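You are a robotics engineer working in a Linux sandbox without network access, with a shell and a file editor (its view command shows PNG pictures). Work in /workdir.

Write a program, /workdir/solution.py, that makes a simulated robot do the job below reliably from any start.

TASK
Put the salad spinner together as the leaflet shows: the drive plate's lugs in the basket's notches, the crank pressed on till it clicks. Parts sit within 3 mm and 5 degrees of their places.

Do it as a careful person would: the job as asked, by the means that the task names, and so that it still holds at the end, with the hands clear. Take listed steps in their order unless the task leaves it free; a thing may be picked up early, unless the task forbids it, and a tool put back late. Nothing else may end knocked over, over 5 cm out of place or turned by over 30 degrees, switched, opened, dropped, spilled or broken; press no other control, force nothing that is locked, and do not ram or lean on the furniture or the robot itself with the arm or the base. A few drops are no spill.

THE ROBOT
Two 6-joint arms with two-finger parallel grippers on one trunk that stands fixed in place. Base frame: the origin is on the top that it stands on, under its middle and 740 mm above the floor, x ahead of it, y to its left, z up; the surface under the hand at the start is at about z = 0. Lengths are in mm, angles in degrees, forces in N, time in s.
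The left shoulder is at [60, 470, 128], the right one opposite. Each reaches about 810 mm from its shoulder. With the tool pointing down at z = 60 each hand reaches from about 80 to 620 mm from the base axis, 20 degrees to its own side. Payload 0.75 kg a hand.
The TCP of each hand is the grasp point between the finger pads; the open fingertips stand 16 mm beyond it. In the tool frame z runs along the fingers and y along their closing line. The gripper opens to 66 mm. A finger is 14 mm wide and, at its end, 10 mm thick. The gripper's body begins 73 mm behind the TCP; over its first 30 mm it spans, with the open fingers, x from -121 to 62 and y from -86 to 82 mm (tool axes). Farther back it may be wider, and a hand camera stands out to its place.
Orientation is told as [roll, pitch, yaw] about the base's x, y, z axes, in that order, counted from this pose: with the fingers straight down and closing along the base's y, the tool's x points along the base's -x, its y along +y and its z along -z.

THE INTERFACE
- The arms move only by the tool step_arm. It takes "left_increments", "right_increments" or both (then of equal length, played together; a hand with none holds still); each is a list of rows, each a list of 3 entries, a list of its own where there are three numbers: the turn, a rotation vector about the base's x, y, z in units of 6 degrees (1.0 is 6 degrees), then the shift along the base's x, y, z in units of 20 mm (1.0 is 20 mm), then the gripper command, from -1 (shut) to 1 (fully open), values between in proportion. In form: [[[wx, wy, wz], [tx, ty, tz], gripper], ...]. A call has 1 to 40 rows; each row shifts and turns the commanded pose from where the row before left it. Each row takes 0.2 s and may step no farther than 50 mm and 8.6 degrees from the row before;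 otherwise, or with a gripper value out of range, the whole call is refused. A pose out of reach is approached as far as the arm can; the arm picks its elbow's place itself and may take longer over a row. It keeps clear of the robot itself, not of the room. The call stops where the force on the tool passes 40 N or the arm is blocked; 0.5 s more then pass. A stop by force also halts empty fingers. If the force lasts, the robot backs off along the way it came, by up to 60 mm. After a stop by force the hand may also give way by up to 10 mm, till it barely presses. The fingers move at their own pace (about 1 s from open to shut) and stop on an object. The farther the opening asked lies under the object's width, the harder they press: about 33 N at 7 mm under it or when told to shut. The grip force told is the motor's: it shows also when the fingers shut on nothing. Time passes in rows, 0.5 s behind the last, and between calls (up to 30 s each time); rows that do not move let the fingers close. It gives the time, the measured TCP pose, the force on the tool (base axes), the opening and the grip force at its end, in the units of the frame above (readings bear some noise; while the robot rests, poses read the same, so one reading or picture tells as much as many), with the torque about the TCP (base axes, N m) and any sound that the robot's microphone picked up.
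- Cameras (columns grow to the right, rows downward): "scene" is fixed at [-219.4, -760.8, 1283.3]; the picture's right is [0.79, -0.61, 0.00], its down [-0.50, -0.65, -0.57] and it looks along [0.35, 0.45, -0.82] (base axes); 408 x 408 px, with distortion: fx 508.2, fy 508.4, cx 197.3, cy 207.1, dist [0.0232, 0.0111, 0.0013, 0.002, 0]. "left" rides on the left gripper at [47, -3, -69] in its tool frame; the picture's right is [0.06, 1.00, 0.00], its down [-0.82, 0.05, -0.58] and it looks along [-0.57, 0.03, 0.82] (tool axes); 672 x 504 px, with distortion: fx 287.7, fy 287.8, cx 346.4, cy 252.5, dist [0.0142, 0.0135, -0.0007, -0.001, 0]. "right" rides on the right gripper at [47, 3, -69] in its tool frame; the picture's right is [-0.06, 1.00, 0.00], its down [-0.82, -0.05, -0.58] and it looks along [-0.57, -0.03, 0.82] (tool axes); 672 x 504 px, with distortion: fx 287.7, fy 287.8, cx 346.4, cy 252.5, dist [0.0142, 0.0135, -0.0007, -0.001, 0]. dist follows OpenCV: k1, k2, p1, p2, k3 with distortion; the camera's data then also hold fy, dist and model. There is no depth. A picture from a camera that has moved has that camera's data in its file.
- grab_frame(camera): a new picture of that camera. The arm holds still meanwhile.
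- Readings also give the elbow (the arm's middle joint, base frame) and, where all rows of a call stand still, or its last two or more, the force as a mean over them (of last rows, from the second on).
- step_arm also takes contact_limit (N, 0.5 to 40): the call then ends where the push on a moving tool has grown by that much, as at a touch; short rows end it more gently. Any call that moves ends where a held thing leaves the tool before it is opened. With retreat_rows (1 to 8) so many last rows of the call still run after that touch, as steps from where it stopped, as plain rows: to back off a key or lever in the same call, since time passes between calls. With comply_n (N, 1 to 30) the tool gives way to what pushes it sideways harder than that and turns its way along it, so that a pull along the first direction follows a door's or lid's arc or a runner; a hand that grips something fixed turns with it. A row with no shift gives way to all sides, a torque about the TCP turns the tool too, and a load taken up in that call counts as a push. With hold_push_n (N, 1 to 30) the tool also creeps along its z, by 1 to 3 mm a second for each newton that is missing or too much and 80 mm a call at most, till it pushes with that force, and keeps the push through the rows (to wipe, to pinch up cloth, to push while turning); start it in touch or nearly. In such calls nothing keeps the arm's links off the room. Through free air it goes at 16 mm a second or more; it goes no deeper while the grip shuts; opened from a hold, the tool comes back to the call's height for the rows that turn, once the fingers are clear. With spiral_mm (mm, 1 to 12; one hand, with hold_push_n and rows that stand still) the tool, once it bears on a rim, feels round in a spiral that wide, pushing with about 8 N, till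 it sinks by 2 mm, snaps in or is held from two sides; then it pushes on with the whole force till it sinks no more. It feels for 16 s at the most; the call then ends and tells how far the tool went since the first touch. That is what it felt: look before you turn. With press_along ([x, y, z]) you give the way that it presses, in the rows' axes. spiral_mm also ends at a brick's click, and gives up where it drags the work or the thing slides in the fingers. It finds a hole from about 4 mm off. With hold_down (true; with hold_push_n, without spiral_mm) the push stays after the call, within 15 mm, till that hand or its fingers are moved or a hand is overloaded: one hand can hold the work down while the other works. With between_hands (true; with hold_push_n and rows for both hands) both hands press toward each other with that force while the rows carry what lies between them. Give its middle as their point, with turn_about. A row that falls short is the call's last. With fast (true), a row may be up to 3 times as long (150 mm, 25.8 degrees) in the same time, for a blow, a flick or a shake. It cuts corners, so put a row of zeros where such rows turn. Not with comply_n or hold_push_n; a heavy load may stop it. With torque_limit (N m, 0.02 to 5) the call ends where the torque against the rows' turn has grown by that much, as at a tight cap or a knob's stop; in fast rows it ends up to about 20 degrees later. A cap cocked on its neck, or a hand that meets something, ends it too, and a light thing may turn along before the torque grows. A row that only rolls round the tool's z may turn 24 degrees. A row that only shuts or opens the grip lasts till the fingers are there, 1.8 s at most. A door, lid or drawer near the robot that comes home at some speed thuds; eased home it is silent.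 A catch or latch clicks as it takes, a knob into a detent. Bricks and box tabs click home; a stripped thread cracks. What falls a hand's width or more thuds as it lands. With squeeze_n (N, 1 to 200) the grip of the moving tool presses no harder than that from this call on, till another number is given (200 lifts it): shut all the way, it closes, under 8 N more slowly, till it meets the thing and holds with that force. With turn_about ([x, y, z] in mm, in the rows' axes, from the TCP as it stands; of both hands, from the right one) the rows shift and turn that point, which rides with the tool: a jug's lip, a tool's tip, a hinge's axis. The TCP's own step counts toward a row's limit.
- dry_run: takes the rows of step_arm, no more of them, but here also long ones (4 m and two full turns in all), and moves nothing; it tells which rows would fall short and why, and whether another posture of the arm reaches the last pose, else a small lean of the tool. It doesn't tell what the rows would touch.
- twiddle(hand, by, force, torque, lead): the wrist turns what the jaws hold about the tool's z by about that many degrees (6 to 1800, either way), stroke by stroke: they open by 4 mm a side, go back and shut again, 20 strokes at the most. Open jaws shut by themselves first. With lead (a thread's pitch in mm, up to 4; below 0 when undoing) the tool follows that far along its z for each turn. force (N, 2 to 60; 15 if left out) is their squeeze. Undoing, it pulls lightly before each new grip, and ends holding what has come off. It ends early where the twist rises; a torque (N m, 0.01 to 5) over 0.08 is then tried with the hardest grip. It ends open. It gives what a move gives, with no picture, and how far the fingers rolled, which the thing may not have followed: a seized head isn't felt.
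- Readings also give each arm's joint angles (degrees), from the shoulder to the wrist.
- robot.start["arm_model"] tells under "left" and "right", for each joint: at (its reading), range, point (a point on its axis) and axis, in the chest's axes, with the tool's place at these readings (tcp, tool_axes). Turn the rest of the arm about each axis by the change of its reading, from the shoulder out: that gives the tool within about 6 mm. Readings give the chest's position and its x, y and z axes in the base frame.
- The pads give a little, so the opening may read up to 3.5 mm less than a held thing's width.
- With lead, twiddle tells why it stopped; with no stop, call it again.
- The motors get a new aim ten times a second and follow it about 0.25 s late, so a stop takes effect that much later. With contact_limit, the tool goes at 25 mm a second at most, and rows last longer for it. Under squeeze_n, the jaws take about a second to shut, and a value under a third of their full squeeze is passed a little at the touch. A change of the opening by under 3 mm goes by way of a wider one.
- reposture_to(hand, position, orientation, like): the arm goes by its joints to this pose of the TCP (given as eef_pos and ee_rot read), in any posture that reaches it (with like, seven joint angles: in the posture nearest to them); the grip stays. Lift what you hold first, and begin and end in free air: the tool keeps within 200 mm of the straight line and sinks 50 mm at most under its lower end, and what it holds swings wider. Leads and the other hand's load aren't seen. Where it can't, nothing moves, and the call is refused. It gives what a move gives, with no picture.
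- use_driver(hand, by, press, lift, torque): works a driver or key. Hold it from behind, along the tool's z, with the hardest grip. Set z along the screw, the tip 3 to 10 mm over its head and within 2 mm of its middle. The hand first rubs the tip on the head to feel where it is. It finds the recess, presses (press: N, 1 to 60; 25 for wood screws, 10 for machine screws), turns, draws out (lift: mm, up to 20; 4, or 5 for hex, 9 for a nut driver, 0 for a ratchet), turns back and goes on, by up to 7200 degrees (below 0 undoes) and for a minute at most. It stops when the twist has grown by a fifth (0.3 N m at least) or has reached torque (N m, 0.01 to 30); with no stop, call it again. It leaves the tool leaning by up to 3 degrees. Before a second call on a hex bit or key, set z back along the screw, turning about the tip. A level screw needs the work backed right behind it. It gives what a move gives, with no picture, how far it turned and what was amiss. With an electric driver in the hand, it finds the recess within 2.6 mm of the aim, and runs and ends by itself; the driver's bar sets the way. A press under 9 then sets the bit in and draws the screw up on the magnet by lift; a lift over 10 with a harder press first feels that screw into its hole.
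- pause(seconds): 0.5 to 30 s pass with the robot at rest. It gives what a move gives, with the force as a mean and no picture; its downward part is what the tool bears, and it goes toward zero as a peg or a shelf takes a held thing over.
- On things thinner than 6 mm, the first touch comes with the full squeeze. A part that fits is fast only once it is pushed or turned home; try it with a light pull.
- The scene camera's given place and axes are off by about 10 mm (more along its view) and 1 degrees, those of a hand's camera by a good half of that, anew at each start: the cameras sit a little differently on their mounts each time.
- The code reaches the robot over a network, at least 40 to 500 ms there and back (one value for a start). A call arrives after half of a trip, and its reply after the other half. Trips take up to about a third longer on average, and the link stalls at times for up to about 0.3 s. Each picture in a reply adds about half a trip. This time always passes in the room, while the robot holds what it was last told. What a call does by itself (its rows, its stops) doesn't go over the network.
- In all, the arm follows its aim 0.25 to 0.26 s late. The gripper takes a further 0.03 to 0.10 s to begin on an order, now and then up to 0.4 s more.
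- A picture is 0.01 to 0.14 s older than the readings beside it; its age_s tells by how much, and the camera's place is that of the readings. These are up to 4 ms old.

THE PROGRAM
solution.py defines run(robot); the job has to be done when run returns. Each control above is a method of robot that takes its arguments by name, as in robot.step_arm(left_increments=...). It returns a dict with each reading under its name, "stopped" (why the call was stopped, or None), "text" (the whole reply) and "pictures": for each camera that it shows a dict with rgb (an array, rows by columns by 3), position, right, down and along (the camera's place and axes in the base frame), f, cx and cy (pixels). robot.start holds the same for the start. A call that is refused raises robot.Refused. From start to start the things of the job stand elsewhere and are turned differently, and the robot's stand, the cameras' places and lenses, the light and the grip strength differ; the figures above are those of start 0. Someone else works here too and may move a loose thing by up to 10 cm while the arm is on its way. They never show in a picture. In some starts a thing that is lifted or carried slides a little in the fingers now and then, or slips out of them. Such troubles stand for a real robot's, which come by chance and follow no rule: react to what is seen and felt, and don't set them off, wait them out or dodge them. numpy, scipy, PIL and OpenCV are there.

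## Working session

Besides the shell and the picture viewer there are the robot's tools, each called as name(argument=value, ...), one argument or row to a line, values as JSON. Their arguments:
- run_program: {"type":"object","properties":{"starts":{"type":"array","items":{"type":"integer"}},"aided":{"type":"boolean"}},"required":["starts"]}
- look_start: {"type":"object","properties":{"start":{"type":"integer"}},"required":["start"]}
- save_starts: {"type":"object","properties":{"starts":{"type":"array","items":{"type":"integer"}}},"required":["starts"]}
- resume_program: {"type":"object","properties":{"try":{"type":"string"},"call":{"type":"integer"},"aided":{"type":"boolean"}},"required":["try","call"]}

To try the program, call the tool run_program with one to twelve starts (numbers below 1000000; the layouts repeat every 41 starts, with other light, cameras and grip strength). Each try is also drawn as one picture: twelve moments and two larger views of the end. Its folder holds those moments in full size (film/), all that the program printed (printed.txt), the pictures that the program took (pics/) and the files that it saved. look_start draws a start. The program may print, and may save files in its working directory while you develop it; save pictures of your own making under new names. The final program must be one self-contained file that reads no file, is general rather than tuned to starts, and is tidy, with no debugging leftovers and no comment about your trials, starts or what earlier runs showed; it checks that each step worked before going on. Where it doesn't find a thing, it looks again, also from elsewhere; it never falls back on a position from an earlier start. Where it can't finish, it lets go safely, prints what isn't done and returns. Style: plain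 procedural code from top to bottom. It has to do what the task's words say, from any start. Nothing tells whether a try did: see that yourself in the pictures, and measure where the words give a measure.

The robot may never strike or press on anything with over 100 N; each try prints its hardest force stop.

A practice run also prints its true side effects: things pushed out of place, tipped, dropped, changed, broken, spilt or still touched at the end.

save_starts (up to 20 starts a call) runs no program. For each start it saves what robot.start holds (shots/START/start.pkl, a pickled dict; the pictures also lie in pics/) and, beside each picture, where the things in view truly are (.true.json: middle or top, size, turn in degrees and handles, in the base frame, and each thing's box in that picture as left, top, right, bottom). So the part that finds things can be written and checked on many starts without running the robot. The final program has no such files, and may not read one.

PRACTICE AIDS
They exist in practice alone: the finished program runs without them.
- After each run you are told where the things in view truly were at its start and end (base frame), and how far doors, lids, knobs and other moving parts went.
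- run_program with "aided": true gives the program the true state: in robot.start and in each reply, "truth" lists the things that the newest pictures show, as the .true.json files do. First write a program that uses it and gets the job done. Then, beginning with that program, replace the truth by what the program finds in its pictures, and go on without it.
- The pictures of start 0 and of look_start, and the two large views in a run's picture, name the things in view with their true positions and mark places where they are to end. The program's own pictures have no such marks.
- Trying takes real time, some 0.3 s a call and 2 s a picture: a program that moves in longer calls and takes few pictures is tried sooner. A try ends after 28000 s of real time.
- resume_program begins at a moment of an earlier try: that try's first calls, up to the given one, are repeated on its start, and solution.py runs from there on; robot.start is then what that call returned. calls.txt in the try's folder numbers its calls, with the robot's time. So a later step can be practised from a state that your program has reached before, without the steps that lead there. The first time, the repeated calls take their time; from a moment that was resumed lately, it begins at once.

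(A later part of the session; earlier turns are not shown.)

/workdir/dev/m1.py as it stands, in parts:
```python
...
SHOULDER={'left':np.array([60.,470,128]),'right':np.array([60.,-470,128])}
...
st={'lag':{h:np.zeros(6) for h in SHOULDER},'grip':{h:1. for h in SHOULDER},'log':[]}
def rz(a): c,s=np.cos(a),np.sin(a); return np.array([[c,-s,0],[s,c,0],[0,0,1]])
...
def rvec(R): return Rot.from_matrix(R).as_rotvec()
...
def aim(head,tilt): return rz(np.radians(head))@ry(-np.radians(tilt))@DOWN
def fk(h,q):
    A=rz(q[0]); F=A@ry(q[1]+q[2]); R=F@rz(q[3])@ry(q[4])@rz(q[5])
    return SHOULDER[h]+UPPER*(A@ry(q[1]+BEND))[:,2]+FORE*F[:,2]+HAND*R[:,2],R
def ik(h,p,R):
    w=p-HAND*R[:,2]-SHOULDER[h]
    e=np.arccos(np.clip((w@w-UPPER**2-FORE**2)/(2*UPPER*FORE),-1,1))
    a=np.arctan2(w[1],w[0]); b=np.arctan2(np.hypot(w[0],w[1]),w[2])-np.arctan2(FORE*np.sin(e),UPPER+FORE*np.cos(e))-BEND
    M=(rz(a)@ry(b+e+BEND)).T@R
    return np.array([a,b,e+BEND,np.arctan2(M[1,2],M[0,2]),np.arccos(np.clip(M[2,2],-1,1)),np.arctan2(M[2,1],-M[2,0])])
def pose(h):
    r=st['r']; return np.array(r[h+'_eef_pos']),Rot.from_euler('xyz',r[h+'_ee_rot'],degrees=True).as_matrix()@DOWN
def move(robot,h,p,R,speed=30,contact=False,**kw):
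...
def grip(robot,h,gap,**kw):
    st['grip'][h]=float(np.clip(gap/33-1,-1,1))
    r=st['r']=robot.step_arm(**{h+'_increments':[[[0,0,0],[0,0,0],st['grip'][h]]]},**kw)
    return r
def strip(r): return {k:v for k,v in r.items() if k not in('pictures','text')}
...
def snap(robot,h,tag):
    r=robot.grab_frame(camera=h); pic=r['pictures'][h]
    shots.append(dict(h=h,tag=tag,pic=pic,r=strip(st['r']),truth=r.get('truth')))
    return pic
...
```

run_program(
  starts=[2,3,5,12],
  aided=true,
)

```text
start 2: the program ran to its end; ended at 287 s after 260 calls; force stops 0; side effects: none; picture: runs/007_start2/film.png
truly, at the start (base frame, mm): spinner bowl middle [302.0, 27.0, 43.0], turned -86.0 degrees; spinner basket middle [335.0, 242.0, 52.0], turned 4.0 degrees; drive plate middle [306.0, -170.0, 31.0], turned -94.0 degrees; spinner lid middle [296.0, -452.0, 29.0], turned -175.0 degrees; spinner crank middle [294.0, 423.0, 27.0], turned 48.0 degrees; cream cutting board middle [307.0, 287.0, 4.0], turned -90.0 degrees; blue cutting board middle [310.0, -295.0, 4.0], turned -90.0 degrees; salad spinner leaflet middle [560.0, 63.0, 133.0], turned -87.0 degrees
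truly, at the end (base frame, mm): spinner bowl middle [302.0, 27.0, 43.0], turned -86.0 degrees; spinner basket middle [335.0, 242.0, 52.0], turned 4.0 degrees; drive plate middle [306.0, -170.0, 31.0], turned -94.0 degrees; spinner lid middle [296.0, -452.0, 29.0], turned -175.0 degrees; spinner crank middle [294.0, 423.0, 27.0], turned 48.0 degrees; cream cutting board middle [307.0, 287.0, 4.0], turned -90.0 degrees; blue cutting board middle [310.0, -295.0, 4.0], turned -90.0 degrees; grater housing middle [370.0, -610.0, 76.0], turned -90.0 degrees; grater crank middle [256.0, -595.0, 12.0], turned 162.0 degrees; salad spinner leaflet middle [560.0, 63.0, 133.0], turned -87.0 degrees
, np.float64(2.7)]
left basket [309. 256. 158.] [np.float64(2.1), np.float64(1.1), np.float64(1.3), np.float64(0.9), np.float64(1.2)]
left basket [341. 276. 258.] [np.float64(2.4), np.float64(3.1), np.float64(1.6), np.float64(1.2), np.float64(1.2)]
left basket [317. 278. 247.] [np.float64(2.1), np.float64(0.9), np.float64(0.7), np.float64(0.7), np.float64(0.5)]
left basket [334. 263. 249.] [np.float64(1.0), np.float64(1.0), np.float64(3.0), np.float64(2.3), np.float64(1.4)]
left basket [357. 294. 165.] [np.float64(5.9), np.float64(1.1), np.float64(1.3), np.float64(0.8), np.float64(0.7)]
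left basket [346. 259. 248.] [np.float64(3.3), np.float64(0.8), np.float64(2.3), np.float64(0.4)]
left basket [340. 294. 154.] [np.float64(3.9), np.float64(0.7), np.float64(1.3), np.float64(1.0), np.float64(0.3)]
left basket [299. 285. 233.] [np.float64(2.1), np.float64(1.6), np.float64(0.8), np.float64(1.4), np.float64(0.7)]
left crank [280. 415. 200.] [np.float64(3.1), np.float64(0.7)]
left crank [316. 388. 214.] [np.float64(1.9), np.float64(1.5), np.float64(0.9), np.float64(1.1), np.float64(0.2)]
left crank [296. 431. 211.] [np.float64(2.1), np.float64(0.7), np.float64(1.9), np.float64(1.2), np.float64(1.0)]
left crank [314. 420. 226.] [np.float64(0.6)]
left crank [300. 439. 225.] [np.float64(2.0), np.float64(1.4), np.float64(0.7), np.float64(0.3)]
left crank [306. 425. 237.] [np.float64(0.6), np.float64(0.9), np.float64(0.4)]
left crank [301. 437. 186.] [np.float64(2.1), np.float64(0.2)]
left crank [301. 411. 154.] [np.float64(1.6), np.float64(1.1), np.float64(1.6), np.float64(0.7)]
left bowl [278.  89. 234.] [np.float64(3.6), np.float64(1.2), np.float64(1.0), np.float64(4.2), np.float64(1.1)]
left bowl [261. 101. 184.] [np.float64(2.8), np.float64(1.0), np.float64(4.6), np.float64(1.0), np.float64(0.3)]
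left bowl [283.  64. 222.] [np.float64(2.1), np.float64(1.4), np.float64(3.4), np.float64(4.3), np.float64(2.7)]
left bowl [353. 135. 166.] [np.float64(6.9), np.float64(2.2), np.float64(1.1), np.float64(1.5), np.float64(1.7)]
left bowl [286.  91. 238.] [np.float64(1.5), np.float64(1.8), np.float64(1.9), np.float64(2.9), np.float64(0.9)]
left bowl [307. 136. 159.] [np.float64(5.1), np.float64(3.2), np.float64(2.9), np.float64(0.9), np.float64(1.2)]
left bowl [272.  92. 155.] [np.float64(2.0), np.float64(1.0), np.float64(1.9), np.float64(0.9), np.float64(2.3)]
left bowl [228.  23. 189.] [np.float64(0.6), np.float64(3.0), np.float64(2.8), np.float64(0.7), np.float64(1.2)]

start 3: the program ran to its end; ended at 293 s after 243 calls; force stops 0; side effects: none; picture: runs/007_start3/film.png
truly, at the start (base frame, mm): spinner bowl middle [279.0, 7.0, 43.0], turned -92.0 degrees; spinner basket middle [276.0, 216.0, 52.0], turned -67.0 degrees; drive plate middle [202.0, -191.0, 31.0], turned 5.0 degrees; spinner lid middle [346.0, -425.0, 29.0], turned 119.0 degrees; spinner crank middle [270.0, 391.0, 27.0], turned 53.0 degrees; cream cutting board middle [268.0, 289.0, 4.0], turned -87.0 degrees; blue cutting board middle [298.0, -293.0, 4.0], turned -88.0 degrees; salad spinner leaflet middle [564.0, 52.0, 133.0], turned -78.0 degrees
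truly, at the end (base frame, mm): spinner bowl middle [279.0, 7.0, 43.0], turned -92.0 degrees; spinner basket middle [276.0, 216.0, 52.0], turned -67.0 degrees; drive plate middle [202.0, -191.0, 31.0], turned 5.0 degrees; spinner lid middle [346.0, -425.0, 29.0], turned 119.0 degrees; spinner crank middle [270.0, 391.0, 27.0], turned 53.0 degrees; cream cutting board middle [268.0, 289.0, 4.0], turned -87.0 degrees; blue cutting board middle [298.0, -293.0, 4.0], turned -88.0 degrees; grater housing middle [370.0, -610.0, 76.0], turned -90.0 degrees; grater crank middle [256.0, -595.0, 12.0], turned 162.0 degrees; salad spinner leaflet middle [564.0, 52.0, 133.0], turned -78.0 degrees
64(1.6), np.float64(0.7)]
right bowl [288. -17. 220.] [np.float64(9.3), np.float64(1.1), np.float64(0.5)]
right bowl [125.  29. 206.] [np.float64(10.0), np.float64(17.6), np.float64(0.9), np.float64(1.3), np.float64(3.3)]
left basket [253. 234. 158.] [np.float64(3.3), np.float64(1.7), np.float64(2.4), np.float64(1.3), np.float64(1.0)]
left basket [288. 248. 258.] [np.float64(1.9), np.float64(2.2), np.float64(0.9), np.float64(1.1), np.float64(1.1)]
left basket [264. 255. 247.] [np.float64(1.8), np.float64(1.1), np.float64(1.2), np.float64(0.9), np.float64(0.8)]
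left basket [278. 237. 249.] [np.float64(1.8), np.float64(0.5)]
left basket [307. 264. 165.] [np.float64(4.0), np.float64(1.2), np.float64(1.2), np.float64(1.0), np.float64(0.7)]
left basket [290. 231. 248.] [np.float64(2.2), np.float64(1.0), np.float64(0.6)]
left basket [279. 218. 213.] [np.float64(2.0), np.float64(0.4)]
left basket [293. 258. 243.] [np.float64(1.4), np.float64(1.7), np.float64(1.1), np.float64(0.7), np.float64(0.6)]
left crank [286. 353. 214.] [np.float64(3.1), np.float64(1.4), np.float64(1.7), np.float64(1.0), np.float64(2.0)]
left crank [273. 399. 211.] [np.float64(0.7), np.float64(0.2)]
left crank [289. 385. 226.] [np.float64(0.7), np.float64(0.8), np.float64(1.5), np.float64(1.8), np.float64(0.8)]
left crank [282. 391. 237.] [np.float64(0.8), np.float64(0.5), np.float64(1.3), np.float64(1.6), np.float64(0.3)]
left crank [279. 403. 186.] [np.float64(0.9), np.float64(0.4), np.float64(2.0), np.float64(0.2)]
left crank [275. 378. 154.] [np.float64(0.9), np.float64(0.5)]
left crank [283. 376. 151.] [np.float64(0.6)]
left crank [302. 368. 218.] [np.float64(0.6)]
left bowl [286. 110. 225.] [np.float64(5.4), np.float64(3.2), np.float64(3.3), np.float64(2.2), np.float64(1.7)]
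left bowl [235.  11. 167.] [np.float64(4.4), np.float64(5.0), np.float64(4.5), np.float64(1.2), np.float64(4.7)]
left bowl [239.  69. 166.] [np.float64(1.5), np.float64(0.8), np.float64(1.3), np.float64(2.7), np.float64(1.3)]
left bowl [203.  93. 197.] [np.float64(1.9), np.float64(1.5), np.float64(2.1), np.float64(0.7)]
left bowl [308.  36. 184.] [np.float64(1.5), np.float64(3.7), np.float64(4.5), np.float64(3.3), np.float64(3.3)]
left bowl [178.  44. 151.] [np.float64(10.6), np.float64(1.6), np.float64(1.4), np.float64(1.7), np.float64(0.7)]
left bowl [293.  68. 153.] [np.float64(2.1), np.float64(3.4), np.float64(2.7), np.float64(0.6)]
left bowl [190.  96. 194.] [np.float64(6.2), np.float64(2.7), np.float64(0.1)]

start 5: the program ran to its end; ended at 319 s after 231 calls; force stops 0; side effects: none; picture: runs/007_start5/film.png
truly, at the start (base frame, mm): spinner bowl middle [298.0, 110.0, 43.0], turned -83.0 degrees; spinner basket middle [323.0, 314.0, 52.0], turned 176.0 degrees; drive plate middle [211.0, -98.0, 31.0], turned 0.0 degrees; spinner lid middle [230.0, -320.0, 28.0], turned 157.0 degrees; spinner crank middle [279.0, 526.0, 27.0], turned -107.0 degrees; blue cutting board middle [310.0, -195.0, 4.0], turned -90.0 degrees; cream cutting board middle [304.0, 393.0, 4.0], turned -88.0 degrees; salad spinner leaflet middle [560.0, 168.0, 133.0], turned -84.0 degrees
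truly, at the end (base frame, mm): spinner bowl middle [298.0, 110.0, 43.0], turned -83.0 degrees; spinner basket middle [323.0, 314.0, 52.0], turned 176.0 degrees; drive plate middle [211.0, -98.0, 31.0], turned 0.0 degrees; spinner lid middle [230.0, -320.0, 28.0], turned 157.0 degrees; spinner crank middle [279.0, 526.0, 27.0], turned -107.0 degrees; cream cutting board middle [304.0, 393.0, 4.0], turned -88.0 degrees; blue cutting board middle [310.0, -195.0, 4.0], turned -90.0 degrees; grater housing middle [370.0, -510.0, 76.0], turned -90.0 degrees; grater crank middle [256.0, -495.0, 12.0], turned 162.0 degrees; salad spinner leaflet middle [560.0, 168.0, 133.0], turned -84.0 degrees
float64(2.4)]
right bowl [294.  13. 227.] [np.float64(3.1), np.float64(3.5), np.float64(2.0), np.float64(2.1), np.float64(2.3)]
right bowl [274. -37. 187.] [np.float64(1.8), np.float64(1.0), np.float64(1.3), np.float64(1.9), np.float64(1.0)]
right bowl [317.  21. 204.] [np.float64(2.6), np.float64(8.2), np.float64(1.2), np.float64(1.5), np.float64(1.5)]
right bowl [320.   3. 209.] [np.float64(4.6), np.float64(2.2), np.float64(5.4), np.float64(1.6), np.float64(2.9)]
right bowl [288.  -7. 176.] [np.float64(2.1), np.float64(1.5), np.float64(1.3), np.float64(2.2), np.float64(2.3)]
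left basket [332. 274. 264.] [np.float64(1.6), np.float64(2.4), np.float64(0.6)]
left basket [317. 314. 253.] [np.float64(2.6), np.float64(1.3), np.float64(0.3)]
left basket [340. 434. 179.] [np.float64(2.8), np.float64(1.5), np.float64(0.3)]
left basket [311. 322. 225.] [np.float64(1.6), np.float64(2.5), np.float64(1.3), np.float64(1.3), np.float64(1.3)]
left basket [286. 315. 203.] [np.float64(1.4), np.float64(0.8), np.float64(0.8), np.float64(0.9), np.float64(1.0)]
left basket [304. 310. 271.] [np.float64(2.1), np.float64(1.3), np.float64(0.8), np.float64(2.0), np.float64(1.0)]
left basket [335. 312. 287.] [np.float64(1.3), np.float64(3.1), np.float64(0.7), np.float64(1.0), np.float64(1.1)]
left basket [339. 318. 222.] [np.float64(2.8), np.float64(2.4), np.float64(1.4), np.float64(1.7), np.float64(1.8)]
left crank [263. 362. 156.] [np.float64(4.0), np.float64(4.0), np.float64(1.7), np.float64(0.8), np.float64(0.9)]
left bowl [317. 133. 267.] [np.float64(177.6), np.float64(176.3), np.float64(176.2), np.float64(175.9), np.float64(176.2)]
left bowl [285. 118. 193.] [np.float64(187.5), np.float64(188.2), np.float64(187.9), np.float64(187.8), np.float64(188.2)]
left bowl [303. 185. 238.] [np.float64(118.3), np.float64(118.5), np.float64(118.3), np.float64(118.4), np.float64(118.5)]
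left bowl [287. 162. 169.] [np.float64(155.8), np.float64(155.7), np.float64(155.9), np.float64(156.2), np.float64(156.3)]
left bowl [311. 184. 218.] [np.float64(122.2), np.float64(122.3), np.float64(122.3), np.float64(122.3), np.float64(122.3)]
left bowl [294. 107. 198.] [np.float64(200.8), np.float64(201.1), np.float64(201.3), np.float64(201.4), np.float64(202.0)]
left bowl [281. 110. 175.] [np.float64(205.6), np.float64(205.5), np.float64(207.0), np.float64(207.1), np.float64(207.4)]
left bowl [289.  90. 203.] [np.float64(220.2), np.float64(220.0), np.float64(220.3), np.float64(220.6), np.float64(220.5)]

start 12: the program ran to its end; ended at 296 s after 248 calls; force stops 1, the hardest at 40 N; side effects: none; picture: runs/007_start12/film.png
truly, at the start (base frame, mm): spinner bowl middle [316.0, 11.0, 43.0], turned -87.0 degrees; spinner basket middle [308.0, 219.0, 52.0], turned -67.0 degrees; drive plate middle [276.0, -202.0, 31.0], turned 164.0 degrees; spinner lid middle [307.0, -424.0, 29.0], turned 6.0 degrees; spinner crank middle [314.0, 372.0, 27.0], turned 33.0 degrees; cream cutting board middle [320.0, 279.0, 4.0], turned -92.0 degrees; blue cutting board middle [303.0, -299.0, 4.0], turned -86.0 degrees; salad spinner leaflet middle [602.0, 31.0, 133.0], turned -81.0 degrees
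truly, at the end (base frame, mm): spinner bowl middle [316.0, 11.0, 43.0], turned -87.0 degrees; spinner basket middle [308.0, 267.0, 52.0], turned -66.0 degrees; drive plate middle [276.0, -202.0, 31.0], turned 164.0 degrees; spinner lid middle [307.0, -424.0, 29.0], turned 6.0 degrees; spinner crank middle [314.0, 372.0, 27.0], turned 33.0 degrees; blue cutting board middle [303.0, -299.0, 4.0], turned -86.0 degrees; cream cutting board middle [320.0, 279.0, 4.0], turned -92.0 degrees; grater housing middle [370.0, -610.0, 76.0], turned -90.0 degrees; grater crank middle [256.0, -595.0, 12.0], turned 162.0 degrees; salad spinner leaflet middle [602.0, 31.0, 133.0], turned -81.0 degrees
-62. 257.] [np.float64(4.2), np.float64(9.2), np.float64(0.8), np.float64(1.1), np.float64(0.9)]
right bowl [251.  -2. 169.] [np.float64(7.6), np.float64(1.1), np.float64(4.7), np.float64(2.4), np.float64(4.3)]
right bowl [260.  22. 154.] [np.float64(7.7), np.float64(2.6), np.float64(2.6), np.float64(1.0), np.float64(0.9)]
left basket [321. 235. 248.] [np.float64(5.0), np.float64(2.2), np.float64(0.3)]
left basket [319. 270. 154.] [np.float64(4.6), np.float64(0.3), np.float64(2.0), np.float64(0.3)]
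left basket [276. 266. 233.] [np.float64(1.8), np.float64(0.7), np.float64(0.5)]
left basket [321. 262. 243.] [np.float64(2.7), np.float64(1.9), np.float64(0.7), np.float64(0.7)]
left basket [275. 245. 239.] [np.float64(1.3), np.float64(0.2)]
left basket [256. 214. 223.] [np.float64(1.5), np.float64(1.7), np.float64(2.0), np.float64(0.4)]
left basket [276. 237. 183.] [np.float64(2.5), np.float64(2.0), np.float64(1.7), np.float64(0.6)]
left basket [283. 213. 257.] [np.float64(1.2), np.float64(0.9), np.float64(2.8), np.float64(0.7), np.float64(0.6)]
left crank [299. 366. 200.] [np.float64(2.1), np.float64(1.7), np.float64(1.1), np.float64(0.6)]
left crank [311. 363. 206.] [np.float64(0.8), np.float64(0.3)]
left crank [320. 389. 212.] [np.float64(1.2), np.float64(0.8), np.float64(0.3)]
left crank [330. 334. 214.] [np.float64(2.8), np.float64(0.8), np.float64(0.7)]
left crank [308. 370. 203.] [np.float64(1.8), np.float64(1.1), np.float64(0.8), np.float64(0.3)]
left crank [301. 377. 175.] [np.float64(1.0), np.float64(0.7), np.float64(0.7)]
left crank [296. 365. 221.] [np.float64(1.0), np.float64(1.2), np.float64(2.6), np.float64(1.4), np.float64(1.5)]
left crank [326. 372. 237.] [np.float64(0.9), np.float64(1.6), np.float64(0.8), np.float64(1.1), np.float64(1.8)]
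left bowl [279.  62. 189.] [np.float64(6.1), np.float64(0.5)]
left bowl [304.  26. 155.] [np.float64(1.5), np.float64(8.1), np.float64(0.9), np.float64(1.9), np.float64(2.7)]
left bowl [361.  98. 255.] [np.float64(4.7), np.float64(2.9), np.float64(0.6)]
left bowl [335.  52. 169.] [np.float64(6.4), np.float64(2.0), np.float64(0.6)]
left bowl [318.  88. 182.] [np.float64(4.4), np.float64(0.5)]
left bowl [261.  71. 204.] [np.float64(1.4), np.float64(0.9), np.float64(2.6), np.float64(2.2), np.float64(3.3)]
left bowl [334.  49. 165.] [np.float64(1.7), np.float64(1.2), np.float64(3.5), np.float64(0.8), np.float64(1.0)]
left bowl [275.  33. 183.] [np.float64(5.9), np.float64(3.9), np.float64(2.8), np.float64(0.5)]
```

```bash
cd /workdir; grep -n -B2 -A1 STOP runs/007_start12/printed.txt | sed 's/np.float64//g' | cut -c1-250; cat > dev/t.py <<'EOF'
import sys; sys.path.insert(0,'dev')
from m1 import *
np.set_printoptions(precision=1,suppress=True,linewidth=170)
D=pickle.load(open('runs/007_start5/views.pkl','rb'))
L=D['log']; k=[i for i,l in enumerate(L) if np.linalg.norm(l['err'])>60][0]
for l in L[k-2:k+4]: print(l['h'],np.degrees(l['qt']),np.degrees(l['q1']),fk(l['h'],l['q1'])[0],l['err'])
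s=D['shots'][-8]; print(s['r']['right_eef_pos'],s['r']['left_eef_pos'],s['r']['left_joint angles'],s['r'].keys())
D=pickle.load(open('runs/007_start12/views.pkl','rb'))
pb=None
for i,s in enumerate(D['shots']):
    b=[t['centre'] for t in s['truth'] if 'basket' in t['name']]
    if b and b!=pb: print(i,s['tag'],s['r']['clock'],b,s['r']['left_eef_pos'],s['r']['right_eef_pos']); pb=b
for l in D['log']:
    if np.linalg.norm(l['err'])>15: print(l['h'],np.degrees(l['q0']),np.degrees(l['qt']),np.degrees(l['q1']),fk(l['h'],l['q1'])[0],l['err'])
EOF
python3 dev/t.py
```

```text
16-right lid [ 308. -447.  184.] [(1.4), (1.0), (0.9), (0.8), (1.1)]
17-right bowl [274.   0. 202.] [(10.7), (10.0), (8.0), (6.5), (5.3)]
18:STOP stopped in row 3 (right hand): the arm was blocked (hand on the other arm); the commanded pose is now the measured one
19-right bowl [353. -55. 212.] [(88.0), (4.3), (11.8), (7.2), (0.3)]
20:STOP stopped in row 11 (right hand): the force on the tool passed its limit at 40 N (the readings are from after the stop) (hand on the other arm); the commanded pose is now the measured one
21-right bowl [306. -15. 157.] [(58.7), (4.0), (2.5), (0.4)]
left [ -48.8  -11.3  122.3   24.1   89.9 -133.1] [ -48.7  -11.3  122.1   24.    90.1 -133. ] [262.7 362.1 157. ] [-0.1 -0.1  0.9]
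left [ -48.7  -14.4  112.6   24.5  101.6 -127.8] [ -48.8  -14.3  112.7   24.4  101.5 -127.9] [262.1 361.6 218.9] [-0.6 -0.5 -1.1]
left [-57.3  21.5  53.8  10.6 113.9  49.4] [ -50.2   -2.    96.9   18.3  108.9 -175.2] [277.3 302.  231.4] [-39.6 169.3 -36.1]
left [-57.3  21.5  53.8  10.6 113.9  49.4] [ -50.1   -1.9   96.5   18.2  109.  -175.2] [278.3 301.1 232.2] [-38.6 168.4 -35.3]
left [-57.3  21.5  53.8  10.6 113.9  49.4] [ -50.    -1.8   96.3   18.2  109.1 -175.2] [279.  301.2 232.5] [-37.9 168.5 -35. ]
left [-57.3  21.5  53.8  10.6 113.9  49.4] [ -49.9   -1.7   96.    18.2  109.2 -175.2] [279.6 301.1 233.2] [-37.3 168.4 -34.3]
[298.5, -301.3, 240.2] [280.2, 301.6, 233.2] [49.7, -1.6, 0.0, 96.0, -18.2, 109.2, 175.2] dict_keys(['stopped', 'clock', 'left_eef_pos', 'left_ee_rot', 'left_wrist_force', 'left_torque', 'left_finger_gap', 'left_grip_force', 'left_joint angles', 'left_elbow', 'left hand out of reach, approached as far as the arm can', 'right_eef_pos', 'right_ee_rot', 'right_wrist_force', 'right_torque', 'right_finger_gap', 'right_grip_force', 'right_joint angles', 'right_elbow', "left joints allow a turn about the tool's z of", 'chest position', 'chest axes', 'truth'])
0 plate 5.6 [[308.0, 219.0, 52.0]] [338.9, 104.7, 236.0] [233.4, -219.9, 216.6]
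25 basket 171.8 [[308.0, 267.0, 52.0]] [318.8, 270.2, 154.2] [300.1, -301.0, 236.1]
right [66.  33.8 45.2 -2.7 99.5 62.1] [ 48.1  28.4  54.2  17.3  93.6 -76.7] [65.6 31.8 47.2 -2.6 98.1 58.4] [279.9  -6.2 209.5] [-73.2  48.7  -2.6]
right [ 48.   28.6  53.8  17.4  93.9 -76.6] [61.7 34.  53.5 -0.2 92.2 33.3] [ 57.   24.9  59.4   3.8  87.8 -18.6] [324.5 -38.  207.9] [ 18.1 -23.3  50.8]
```

```bash
cd /workdir; cat > dev/t.py <<'EOF'
import sys; sys.path.insert(0,'dev')
from m1 import *
np.set_printoptions(precision=2,suppress=True,linewidth=190)
D=pickle.load(open('runs/007_start3/views.pkl','rb'))
L=[l for l in D['log'] if l['h']=='left']
for l in L[-38:-8]:
    d=np.degrees
    print(l['n'],'want',np.clip(d(l['qt']-l['q0']),-9,9),'dcmd',np.clip(d(l['qc']-l['q0']-l['lag0']),-9,9),'err',d(l['q1']-l['qt']),round(float(np.linalg.norm(l['err'])),1))
EOF
python3 dev/t.py
```

```text
1 want [ 0.   -0.06 -0.53  0.01  0.59  0.02] dcmd [ 0.    0.   -0.53  0.    0.59  0.  ] err [-0.03  0.29 -0.21  0.04  0.02  0.07] 1.3
13 want [-9.    7.89 -9.   -9.   -9.    9.  ] dcmd [-9.    8.13 -9.   -9.   -9.    9.  ] err [ 0.38  0.2   0.62 -0.27 -0.02  0.11] 5.4
1 want [-0.38 -0.2  -0.62  0.27  0.02 -0.11] dcmd [-0.38 -1.7  -0.62  0.53  0.   -0.41] err [ 0.08  0.31 -0.56 -0.27 -0.1   0.22] 3.2
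1 want [-0.08 -0.31  0.56  0.27  0.1  -0.22] dcmd [-0.08 -0.31  1.36  0.27  0.52 -0.22] err [-0.3   0.28  0.1   0.25  0.06 -0.28] 3.3
1 want [ 0.3  -0.28 -0.1  -0.25 -0.06  0.28] dcmd [ 0.64 -0.28 -0.9  -0.51 -0.56  0.58] err [-0.01  0.31 -0.02 -0.06  0.08  0.14] 2.2
1 want [ 0.01 -0.31  0.02  0.06 -0.08 -0.14] dcmd [ 0.   -0.31  0.    0.32 -0.08 -0.44] err [ 0.06  0.18 -0.33  0.08 -0.    0.06] 1.7
14 want [-9.  9. -9.  9.  9. -9.] dcmd [-9.  9. -9.  9.  9. -9.] err [-0.72  0.69 -1.74  1.96  2.67 -0.16] 4.4
1 want [ 0.72 -0.69  1.74 -1.96 -2.67  0.16] dcmd [ 1.06 -2.19  2.54 -2.22 -3.17  0.46] err [-0.07  0.91 -0.57 -0.03  0.48 -0.24] 5.0
1 want [ 0.07 -0.91  0.57  0.03 -0.48  0.24] dcmd [ 0.07 -0.91  0.57  0.   -0.48  0.24] err [ 0.01  0.4   0.19 -0.21 -0.28 -0.16] 4.5
1 want [-0.01 -0.4  -0.19  0.21  0.28  0.16] dcmd [ 0.   -0.4  -0.99  0.29  0.78  0.16] err [ 0.05 -0.41  0.45 -0.16 -0.44  0.28] 1.2
1 want [-0.05  0.41 -0.45  0.16  0.44 -0.28] dcmd [ 0.    1.91 -0.45  0.16  0.44 -0.58] err [ 0.01 -0.37 -0.26  0.19  0.34 -0.15] 4.7
8 want [ 2.96 -9.    9.    0.75 -9.    9.  ] dcmd [ 2.97 -9.    9.    0.49 -9.    9.  ] err [ 0.85  0.27 -0.85 -2.43  1.28  2.31] 1.5
1 want [-0.85 -0.27  0.85  2.43 -1.28 -2.31] dcmd [-1.19 -0.27  0.85  2.69 -1.28 -2.61] err [ 0.13 -0.01  0.21 -0.32 -0.35  0.49] 0.8
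1 want [-0.13  0.01 -0.21  0.32  0.35 -0.49] dcmd [-0.13  0.   -1.01  0.32  0.85 -0.49] err [-0.13 -0.12 -0.02  0.7   0.24 -0.7 ] 1.3
1 want [ 0.13  0.12  0.02 -0.7  -0.24  0.7 ] dcmd [ 0.47  1.51 -0.   -0.96 -0.74  1.  ] err [-0.04 -0.16 -0.04 -0.18 -0.44  0.43] 2.7
1 want [ 0.04  0.16  0.04  0.18  0.44 -0.43] dcmd [ 0.    0.16  0.    0.44  0.94 -0.73] err [ 0.03 -0.13 -0.11 -0.08  0.3   0.16] 1.3
2 want [-5.41 -2.88 -4.74  4.62  9.   -9.  ] dcmd [-5.67 -4.38 -4.83  4.62  9.   -9.  ] err [ 0.09  0.21 -0.3   0.19  0.02 -0.21] 1.9
1 want [-0.09 -0.21  0.3  -0.19 -0.02  0.21] dcmd [-0.09 -0.21  1.1  -0.45 -0.    0.51] err [-0.16  0.05 -0.2  -0.08  0.42 -0.03] 1.5
1 want [ 0.16 -0.05  0.2   0.08 -0.42  0.03] dcmd [ 0.5  -0.    0.2   0.34 -0.52  0.  ] err [ 0.    0.01  0.16  0.34  0.23 -0.2 ] 2.1
1 want [-0.   -0.01 -0.16 -0.34 -0.23  0.2 ] dcmd [ 0.    0.   -0.96 -0.6  -0.23  0.2 ] err [-0.04 -0.05 -0.02 -0.08  0.02 -0.3 ] 0.7
11 want [ 9.  9. -9. -9.  9.  9.] dcmd [ 9.  9. -9. -9.  9.  9.] err [ 0.58  0.55 -0.58 -1.49  0.99  0.41] 1.5
1 want [-0.58 -0.55  0.58  1.49 -0.99 -0.41] dcmd [-0.92 -2.05  1.38  1.49 -1.49 -0.71] err [ 0.15  0.75 -0.56 -0.27  0.38  0.28] 3.7
1 want [-0.15 -0.75  0.56  0.27 -0.38 -0.28] dcmd [-0.15 -0.75  0.56  0.27 -0.38 -0.28] err [-0.1   0.49  0.03  0.1  -0.01  0.06] 4.5
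1 want [ 0.1  -0.49 -0.03 -0.1   0.01 -0.06] dcmd [ 0.44 -0.49  0.   -0.36  0.   -0.06] err [-0.08  0.27  0.16  0.24  0.03 -0.04] 3.3
1 want [ 0.08 -0.27 -0.16 -0.24 -0.03  0.04] dcmd [ 0.08 -0.27 -0.83 -0.24  0.    0.  ] err [-0.05  0.12 -0.64 -0.03  0.01 -0.3 ] 3.3
15 want [-9. -9.  9.  9. -9. -9.] dcmd [-9. -9.  9.  9. -9. -9.] err [-0.98  0.02 -1.76  1.16  4.53 -0.21] 10.6
1 want [ 0.98 -0.02  1.76 -1.16 -4.53  0.21] dcmd [ 1.32  0.    1.76 -1.42 -4.53  0.51] err [-0.09  0.11 -0.24 -0.12  0.85 -0.16] 1.6
1 want [ 0.09 -0.11  0.24  0.12 -0.85  0.16] dcmd [ 0.09 -1.5   0.24  0.38 -0.85  0.16] err [ 0.03  0.02  0.24  0.28 -0.19 -0.07] 1.4
1 want [-0.03 -0.02 -0.24 -0.28  0.19  0.07] dcmd [ 0.   -0.   -1.04 -0.54  0.69  0.07] err [ 0.    0.07 -0.39 -0.31  0.22  0.35] 1.7
1 want [-0.   -0.07  0.39  0.31 -0.22 -0.35] dcmd [ 0.   -0.07  1.19  0.57 -0.72 -0.65] err [ 0.06  0.05  0.05  0.02 -0.22 -0.37] 0.7
```

```bash
cd /workdir; cat dev/m1.py > solution.py; cat >> solution.py <<'EOF'
def run(robot):
    st['r']=robot.start
    move(robot,'right',np.array([300,-300,230]),aim(0,0))
    h='left'
    move(robot,h,np.array([290,30,200]),aim(-60,10))
    st['r']=robot.step_arm(left_increments=[[[0,0,0],[0,0,0],1]]*3)
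    q0=ik(h,*pose(h)); c=fk(h,q0); log=[]
    def cmd(q,n=1,z=0):
        nonlocal c
        ck=fk(h,q)
        rows=[[list(np.degrees(rvec(ck[1]@c[1].T))/6/n),list((ck[0]-c[0])/20/n),1]]*n+[[[0,0,0],[0,0,0],1]]*z; c=ck
        st['r']=robot.step_arm(left_increments=rows)
        log.append(dict(qc=q-q0,q=ik(h,*pose(h))-q0,r=strip(st['r'])))
    for j in (1,2,4,0):
        s=0.2 if j==1 else 0.1
        for v in list(np.arange(1,13))+list(np.arange(11,-13,-1))+list(np.arange(-11,1)):
            q=q0.copy(); q[j]+=np.radians(v*s); cmd(q)
    for i in range(10): cmd(q0)
    pickle.dump(dict(log=log),open('stair.pkl','wb'))
EOF
```

```text
(no output)
```

run_program(
  starts=[3],
)

```text
start 3: the program ran to its end; ended at 198 s after 205 calls; force stops 0; side effects: none; picture: runs/008_start3/film.png
truly, at the start (base frame, mm): spinner bowl middle [279.0, 7.0, 43.0], turned -92.0 degrees; spinner basket middle [276.0, 216.0, 52.0], turned -67.0 degrees; drive plate middle [202.0, -191.0, 31.0], turned 5.0 degrees; spinner lid middle [346.0, -425.0, 29.0], turned 119.0 degrees; spinner crank middle [270.0, 391.0, 27.0], turned 53.0 degrees; cream cutting board middle [268.0, 289.0, 4.0], turned -87.0 degrees; blue cutting board middle [298.0, -293.0, 4.0], turned -88.0 degrees; salad spinner leaflet middle [564.0, 52.0, 133.0], turned -78.0 degrees
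truly, at the end (base frame, mm): spinner bowl middle [279.0, 7.0, 43.0], turned -92.0 degrees; spinner basket middle [276.0, 216.0, 52.0], turned -67.0 degrees; drive plate middle [202.0, -191.0, 31.0], turned 5.0 degrees; spinner lid middle [346.0, -425.0, 29.0], turned 119.0 degrees; spinner crank middle [270.0, 391.0, 27.0], turned 53.0 degrees; blue cutting board middle [298.0, -293.0, 4.0], turned -88.0 degrees; salad spinner leaflet middle [564.0, 52.0, 133.0], turned -78.0 degrees; cream cutting board middle [268.0, 289.0, 4.0], turned -87.0 degrees; grater housing middle [370.0, -610.0, 76.0], turned -90.0 degrees; grater crank middle [256.0, -595.0, 12.0], turned 162.0 degrees
```

```bash
cd /workdir; cat > dev/t.py <<'EOF'
import sys; sys.path.insert(0,'dev')
from m1 import *
L=pickle.load(open('runs/008_start3/stair.pkl','rb'))['log']
img=np.full((900,1400,3),255,np.uint8)
J=np.array([np.array(l['r']['left_joint angles'])[[0,1,3,4,5,6]]*[-1,1,1,-1,1,-1] for l in L]); J-=J[0]-np.degrees(L[0]['q'])
for j in range(6):
    y0=75+150*j; cv2.line(img,(0,y0),(1400,y0),(200,200,200)); s=30 if j==1 else 55
    for d,col in (([np.degrees(l['qc'][j]) for l in L],(0,0,0)),([np.degrees(l['q'][j]) for l in L],(0,0,255)),(J[:,j],(255,0,0))):
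        cv2.polylines(img,[np.int32([[10+k*6.8,y0-v*s] for k,v in enumerate(d)])],False,col,1,cv2.LINE_AA)
cv2.imwrite('pics/a.png',img)
EOF
python3 dev/t.py
```

```text
(no output)
```

View /workdir/pics/a.png

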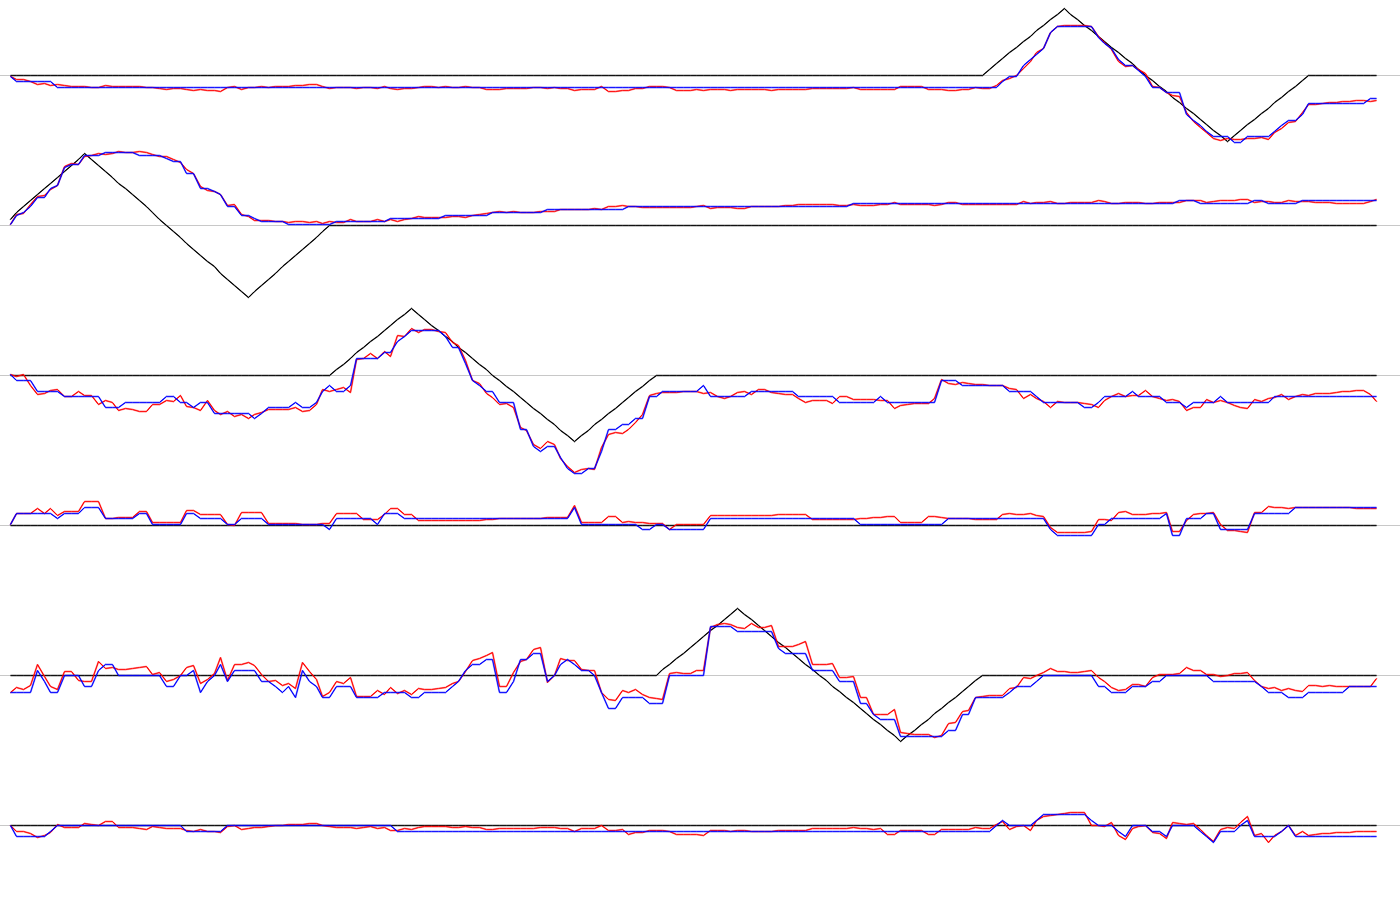

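```bash
cd /workdir; cat > dev/v0.py <<'EOF'
import sys; sys.path.insert(0,'/workdir/dev')
from m1 import *
from scipy.ndimage import map_coordinates
from scipy.optimize import least_squares
np.set_printoptions(precision=2,suppress=True,linewidth=190)
def load(runs):
    out=[]
    for r in runs:
        D=pickle.load(open(f'/workdir/runs/{r}/views.pkl','rb'))
        for s in D['shots']: s['run']=r; out.append(s)
    return out
def camof(pic): return np.array(pic['position']),Rot.from_matrix(np.array([pic['right'],pic['down'],pic['along']]).T).as_matrix()
def proj(pic,X):
    x,y=X[...,0]/X[...,2],X[...,1]/X[...,2]; k1,k2,p1,p2,k3=pic['dist']; r2=x*x+y*y; g=1+r2*(k1+r2*(k2+r2*k3))
    return np.stack([pic['f']*(x*g+2*p1*x*y+p2*(r2+2*x*x))+pic['cx'],pic['fy']*(y*g+p1*(r2+2*y*y)+2*p2*x*y)+pic['cy']],-1)
def rect(pic,T,z,half=100,res=0.4):
    g=np.arange(-half,half,res); X,Y=np.meshgrid(g,g)
    P=np.stack([-Y,-X,np.full_like(X,z)],-1)@T[1].T+T[0]
    uv=proj(pic,P).astype(np.float32)
    return cv2.remap(pic['rgb'],uv[...,0],uv[...,1],cv2.INTER_CUBIC)
def true_pose(s,name):
    t=[t for t in s['truth'] if t['name'].endswith(name) and 'grater' not in t['name']]
    if not t: return None
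    t=t[0]; return np.array([t['centre'][0],t['centre'][1],t['foot_top_z'][0]]),rz(np.radians(t['yaw']))
def incam(s,P):
    c,R=camof(s['pic']); return R.T@(P[0]-c),R.T@P[1]
def circ(r,z,n=90):
    a=np.arange(n)*2*np.pi/n; return np.stack([r*np.cos(a),r*np.sin(a),np.full(n,z)],1)
def draw(pic,T,circles,S=1):
    im=cv2.resize(pic['rgb'],None,fx=S,fy=S,interpolation=cv2.INTER_CUBIC)
    for r,z in circles:
        for u in proj(pic,circ(r,z,60)@T[1].T+T[0]): cv2.circle(im,tuple(np.int32(np.clip(np.round((u+.5)*S-.5),-9999,9999)).tolist()),1,(255,0,255),-1)
    return im[::-1,::-1]
def save(ims,cols,f='/workdir/pics/a.png'):
    h,w=ims[0].shape[:2]; ims=list(ims)+[np.zeros_like(ims[0])]*(-len(ims)%cols)
    cv2.imwrite(f,np.vstack([np.hstack(ims[i:i+cols]) for i in range(0,len(ims),cols)])[...,::-1])
RUNS=['007_start2','007_start3','007_start5','007_start12']
EOF
cat > dev/t.py <<'EOF'
from v0 import *
S=load(RUNS); ims=[]
M={'plate':[(76,8),(6,46)],'lid':[(68,28),(20,42),(91,0)],'basket':[(76,88),(7,4)],'bowl':[(86,85),(20,3),(62,3)]}
for nm in M:
    L=[s for s in S if s['tag']==nm]
    for s in (L[1],L[10],L[-2]):
        ims.append(cv2.resize(draw(s['pic'],incam(s,true_pose(s,nm)),M[nm]),None,fx=.7,fy=.7,interpolation=cv2.INTER_AREA))
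save(ims,3)
EOF
python3 dev/t.py
```

```text
(no output)
```

View /workdir/pics/a.png

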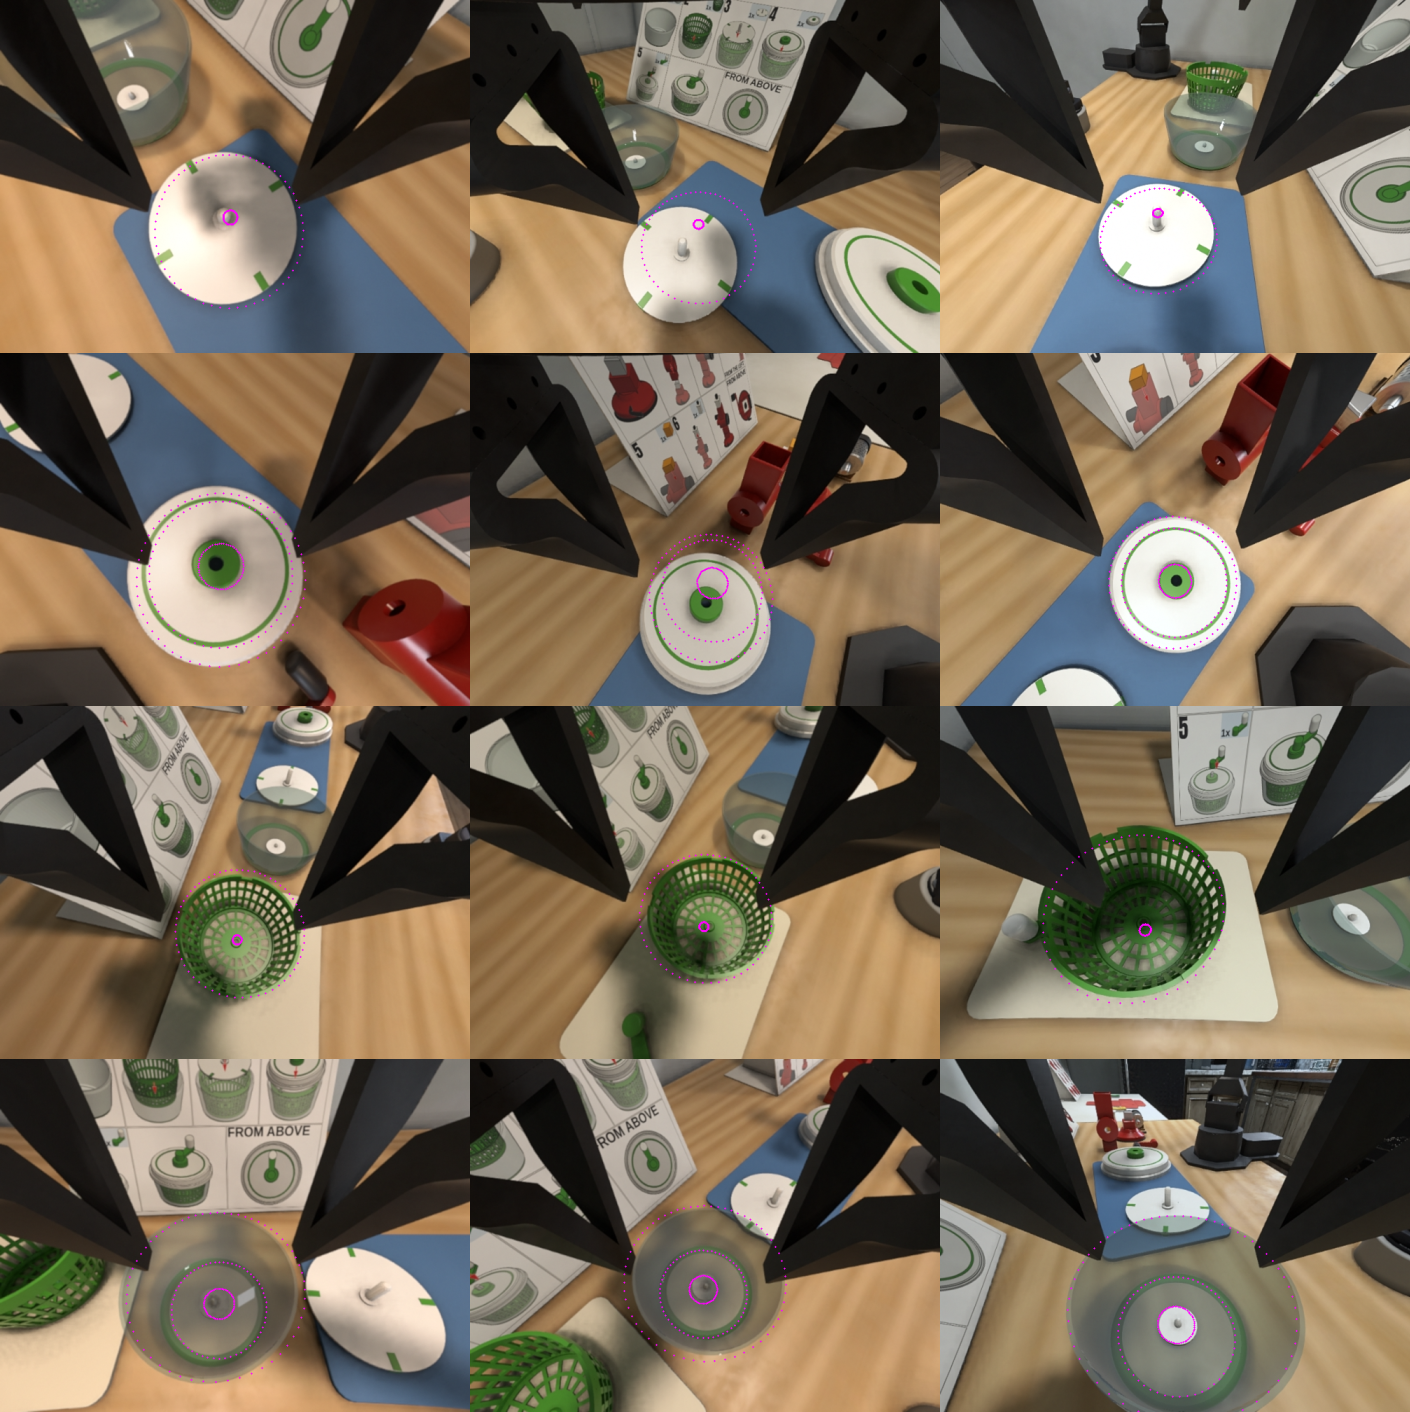

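```bash
cd /workdir; cat dev/m1.py > solution.py; cat >> solution.py <<'EOF'
def run(robot):
    st['r']=robot.start
    move(robot,'right',np.array([250,-300,260]),aim(20,-20))
    move(robot,'left',np.array([270,250,260]),aim(-40,-15))
    for h in SHOULDER:
        for g in (66,48,30,12,0):
            grip(robot,h,g); st['r']=robot.pause(seconds=0.5); snap(robot,h,g)
    pickle.dump(dict(start=strip(robot.start),shots=shots),open('views.pkl','wb'))
EOF
```

```text
(no output)
```

run_program(
  starts=[2,3],
)

```text
start 2: the program ran to its end; ended at 31 s after 32 calls; force stops 0; side effects: none; picture: runs/009_start2/film.png
truly, at the start (base frame, mm): spinner bowl middle [302.0, 27.0, 43.0], turned -86.0 degrees; spinner basket middle [335.0, 242.0, 52.0], turned 4.0 degrees; drive plate middle [306.0, -170.0, 31.0], turned -94.0 degrees; spinner lid middle [296.0, -452.0, 29.0], turned -175.0 degrees; spinner crank middle [294.0, 423.0, 27.0], turned 48.0 degrees; cream cutting board middle [307.0, 287.0, 4.0], turned -90.0 degrees; blue cutting board middle [310.0, -295.0, 4.0], turned -90.0 degrees; salad spinner leaflet middle [560.0, 63.0, 133.0], turned -87.0 degrees
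truly, at the end (base frame, mm): spinner bowl middle [302.0, 27.0, 43.0], turned -86.0 degrees; spinner basket middle [335.0, 242.0, 52.0], turned 4.0 degrees; drive plate middle [306.0, -170.0, 31.0], turned -94.0 degrees; spinner lid middle [296.0, -452.0, 29.0], turned -175.0 degrees; spinner crank middle [294.0, 423.0, 27.0], turned 48.0 degrees; cream cutting board middle [307.0, 287.0, 4.0], turned -90.0 degrees; blue cutting board middle [310.0, -295.0, 4.0], turned -90.0 degrees; grater housing middle [370.0, -610.0, 76.0], turned -90.0 degrees; grater crank middle [256.0, -595.0, 12.0], turned 162.0 degrees; salad spinner leaflet middle [560.0, 63.0, 133.0], turned -87.0 degrees

start 3: the program ran to its end; ended at 32 s after 32 calls; force stops 0; side effects: none; picture: runs/009_start3/film.png
truly, at the start (base frame, mm): spinner bowl middle [279.0, 7.0, 43.0], turned -92.0 degrees; spinner basket middle [276.0, 216.0, 52.0], turned -67.0 degrees; drive plate middle [202.0, -191.0, 31.0], turned 5.0 degrees; spinner lid middle [346.0, -425.0, 29.0], turned 119.0 degrees; spinner crank middle [270.0, 391.0, 27.0], turned 53.0 degrees; cream cutting board middle [268.0, 289.0, 4.0], turned -87.0 degrees; blue cutting board middle [298.0, -293.0, 4.0], turned -88.0 degrees; salad spinner leaflet middle [564.0, 52.0, 133.0], turned -78.0 degrees
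truly, at the end (base frame, mm): spinner bowl middle [279.0, 7.0, 43.0], turned -92.0 degrees; spinner basket middle [276.0, 216.0, 52.0], turned -67.0 degrees; drive plate middle [202.0, -191.0, 31.0], turned 5.0 degrees; spinner lid middle [346.0, -425.0, 29.0], turned 119.0 degrees; spinner crank middle [270.0, 391.0, 27.0], turned 53.0 degrees; cream cutting board middle [268.0, 289.0, 4.0], turned -87.0 degrees; blue cutting board middle [298.0, -293.0, 4.0], turned -88.0 degrees; grater housing middle [370.0, -610.0, 76.0], turned -90.0 degrees; grater crank middle [256.0, -595.0, 12.0], turned 162.0 degrees; salad spinner leaflet middle [564.0, 52.0, 133.0], turned -78.0 degrees
```

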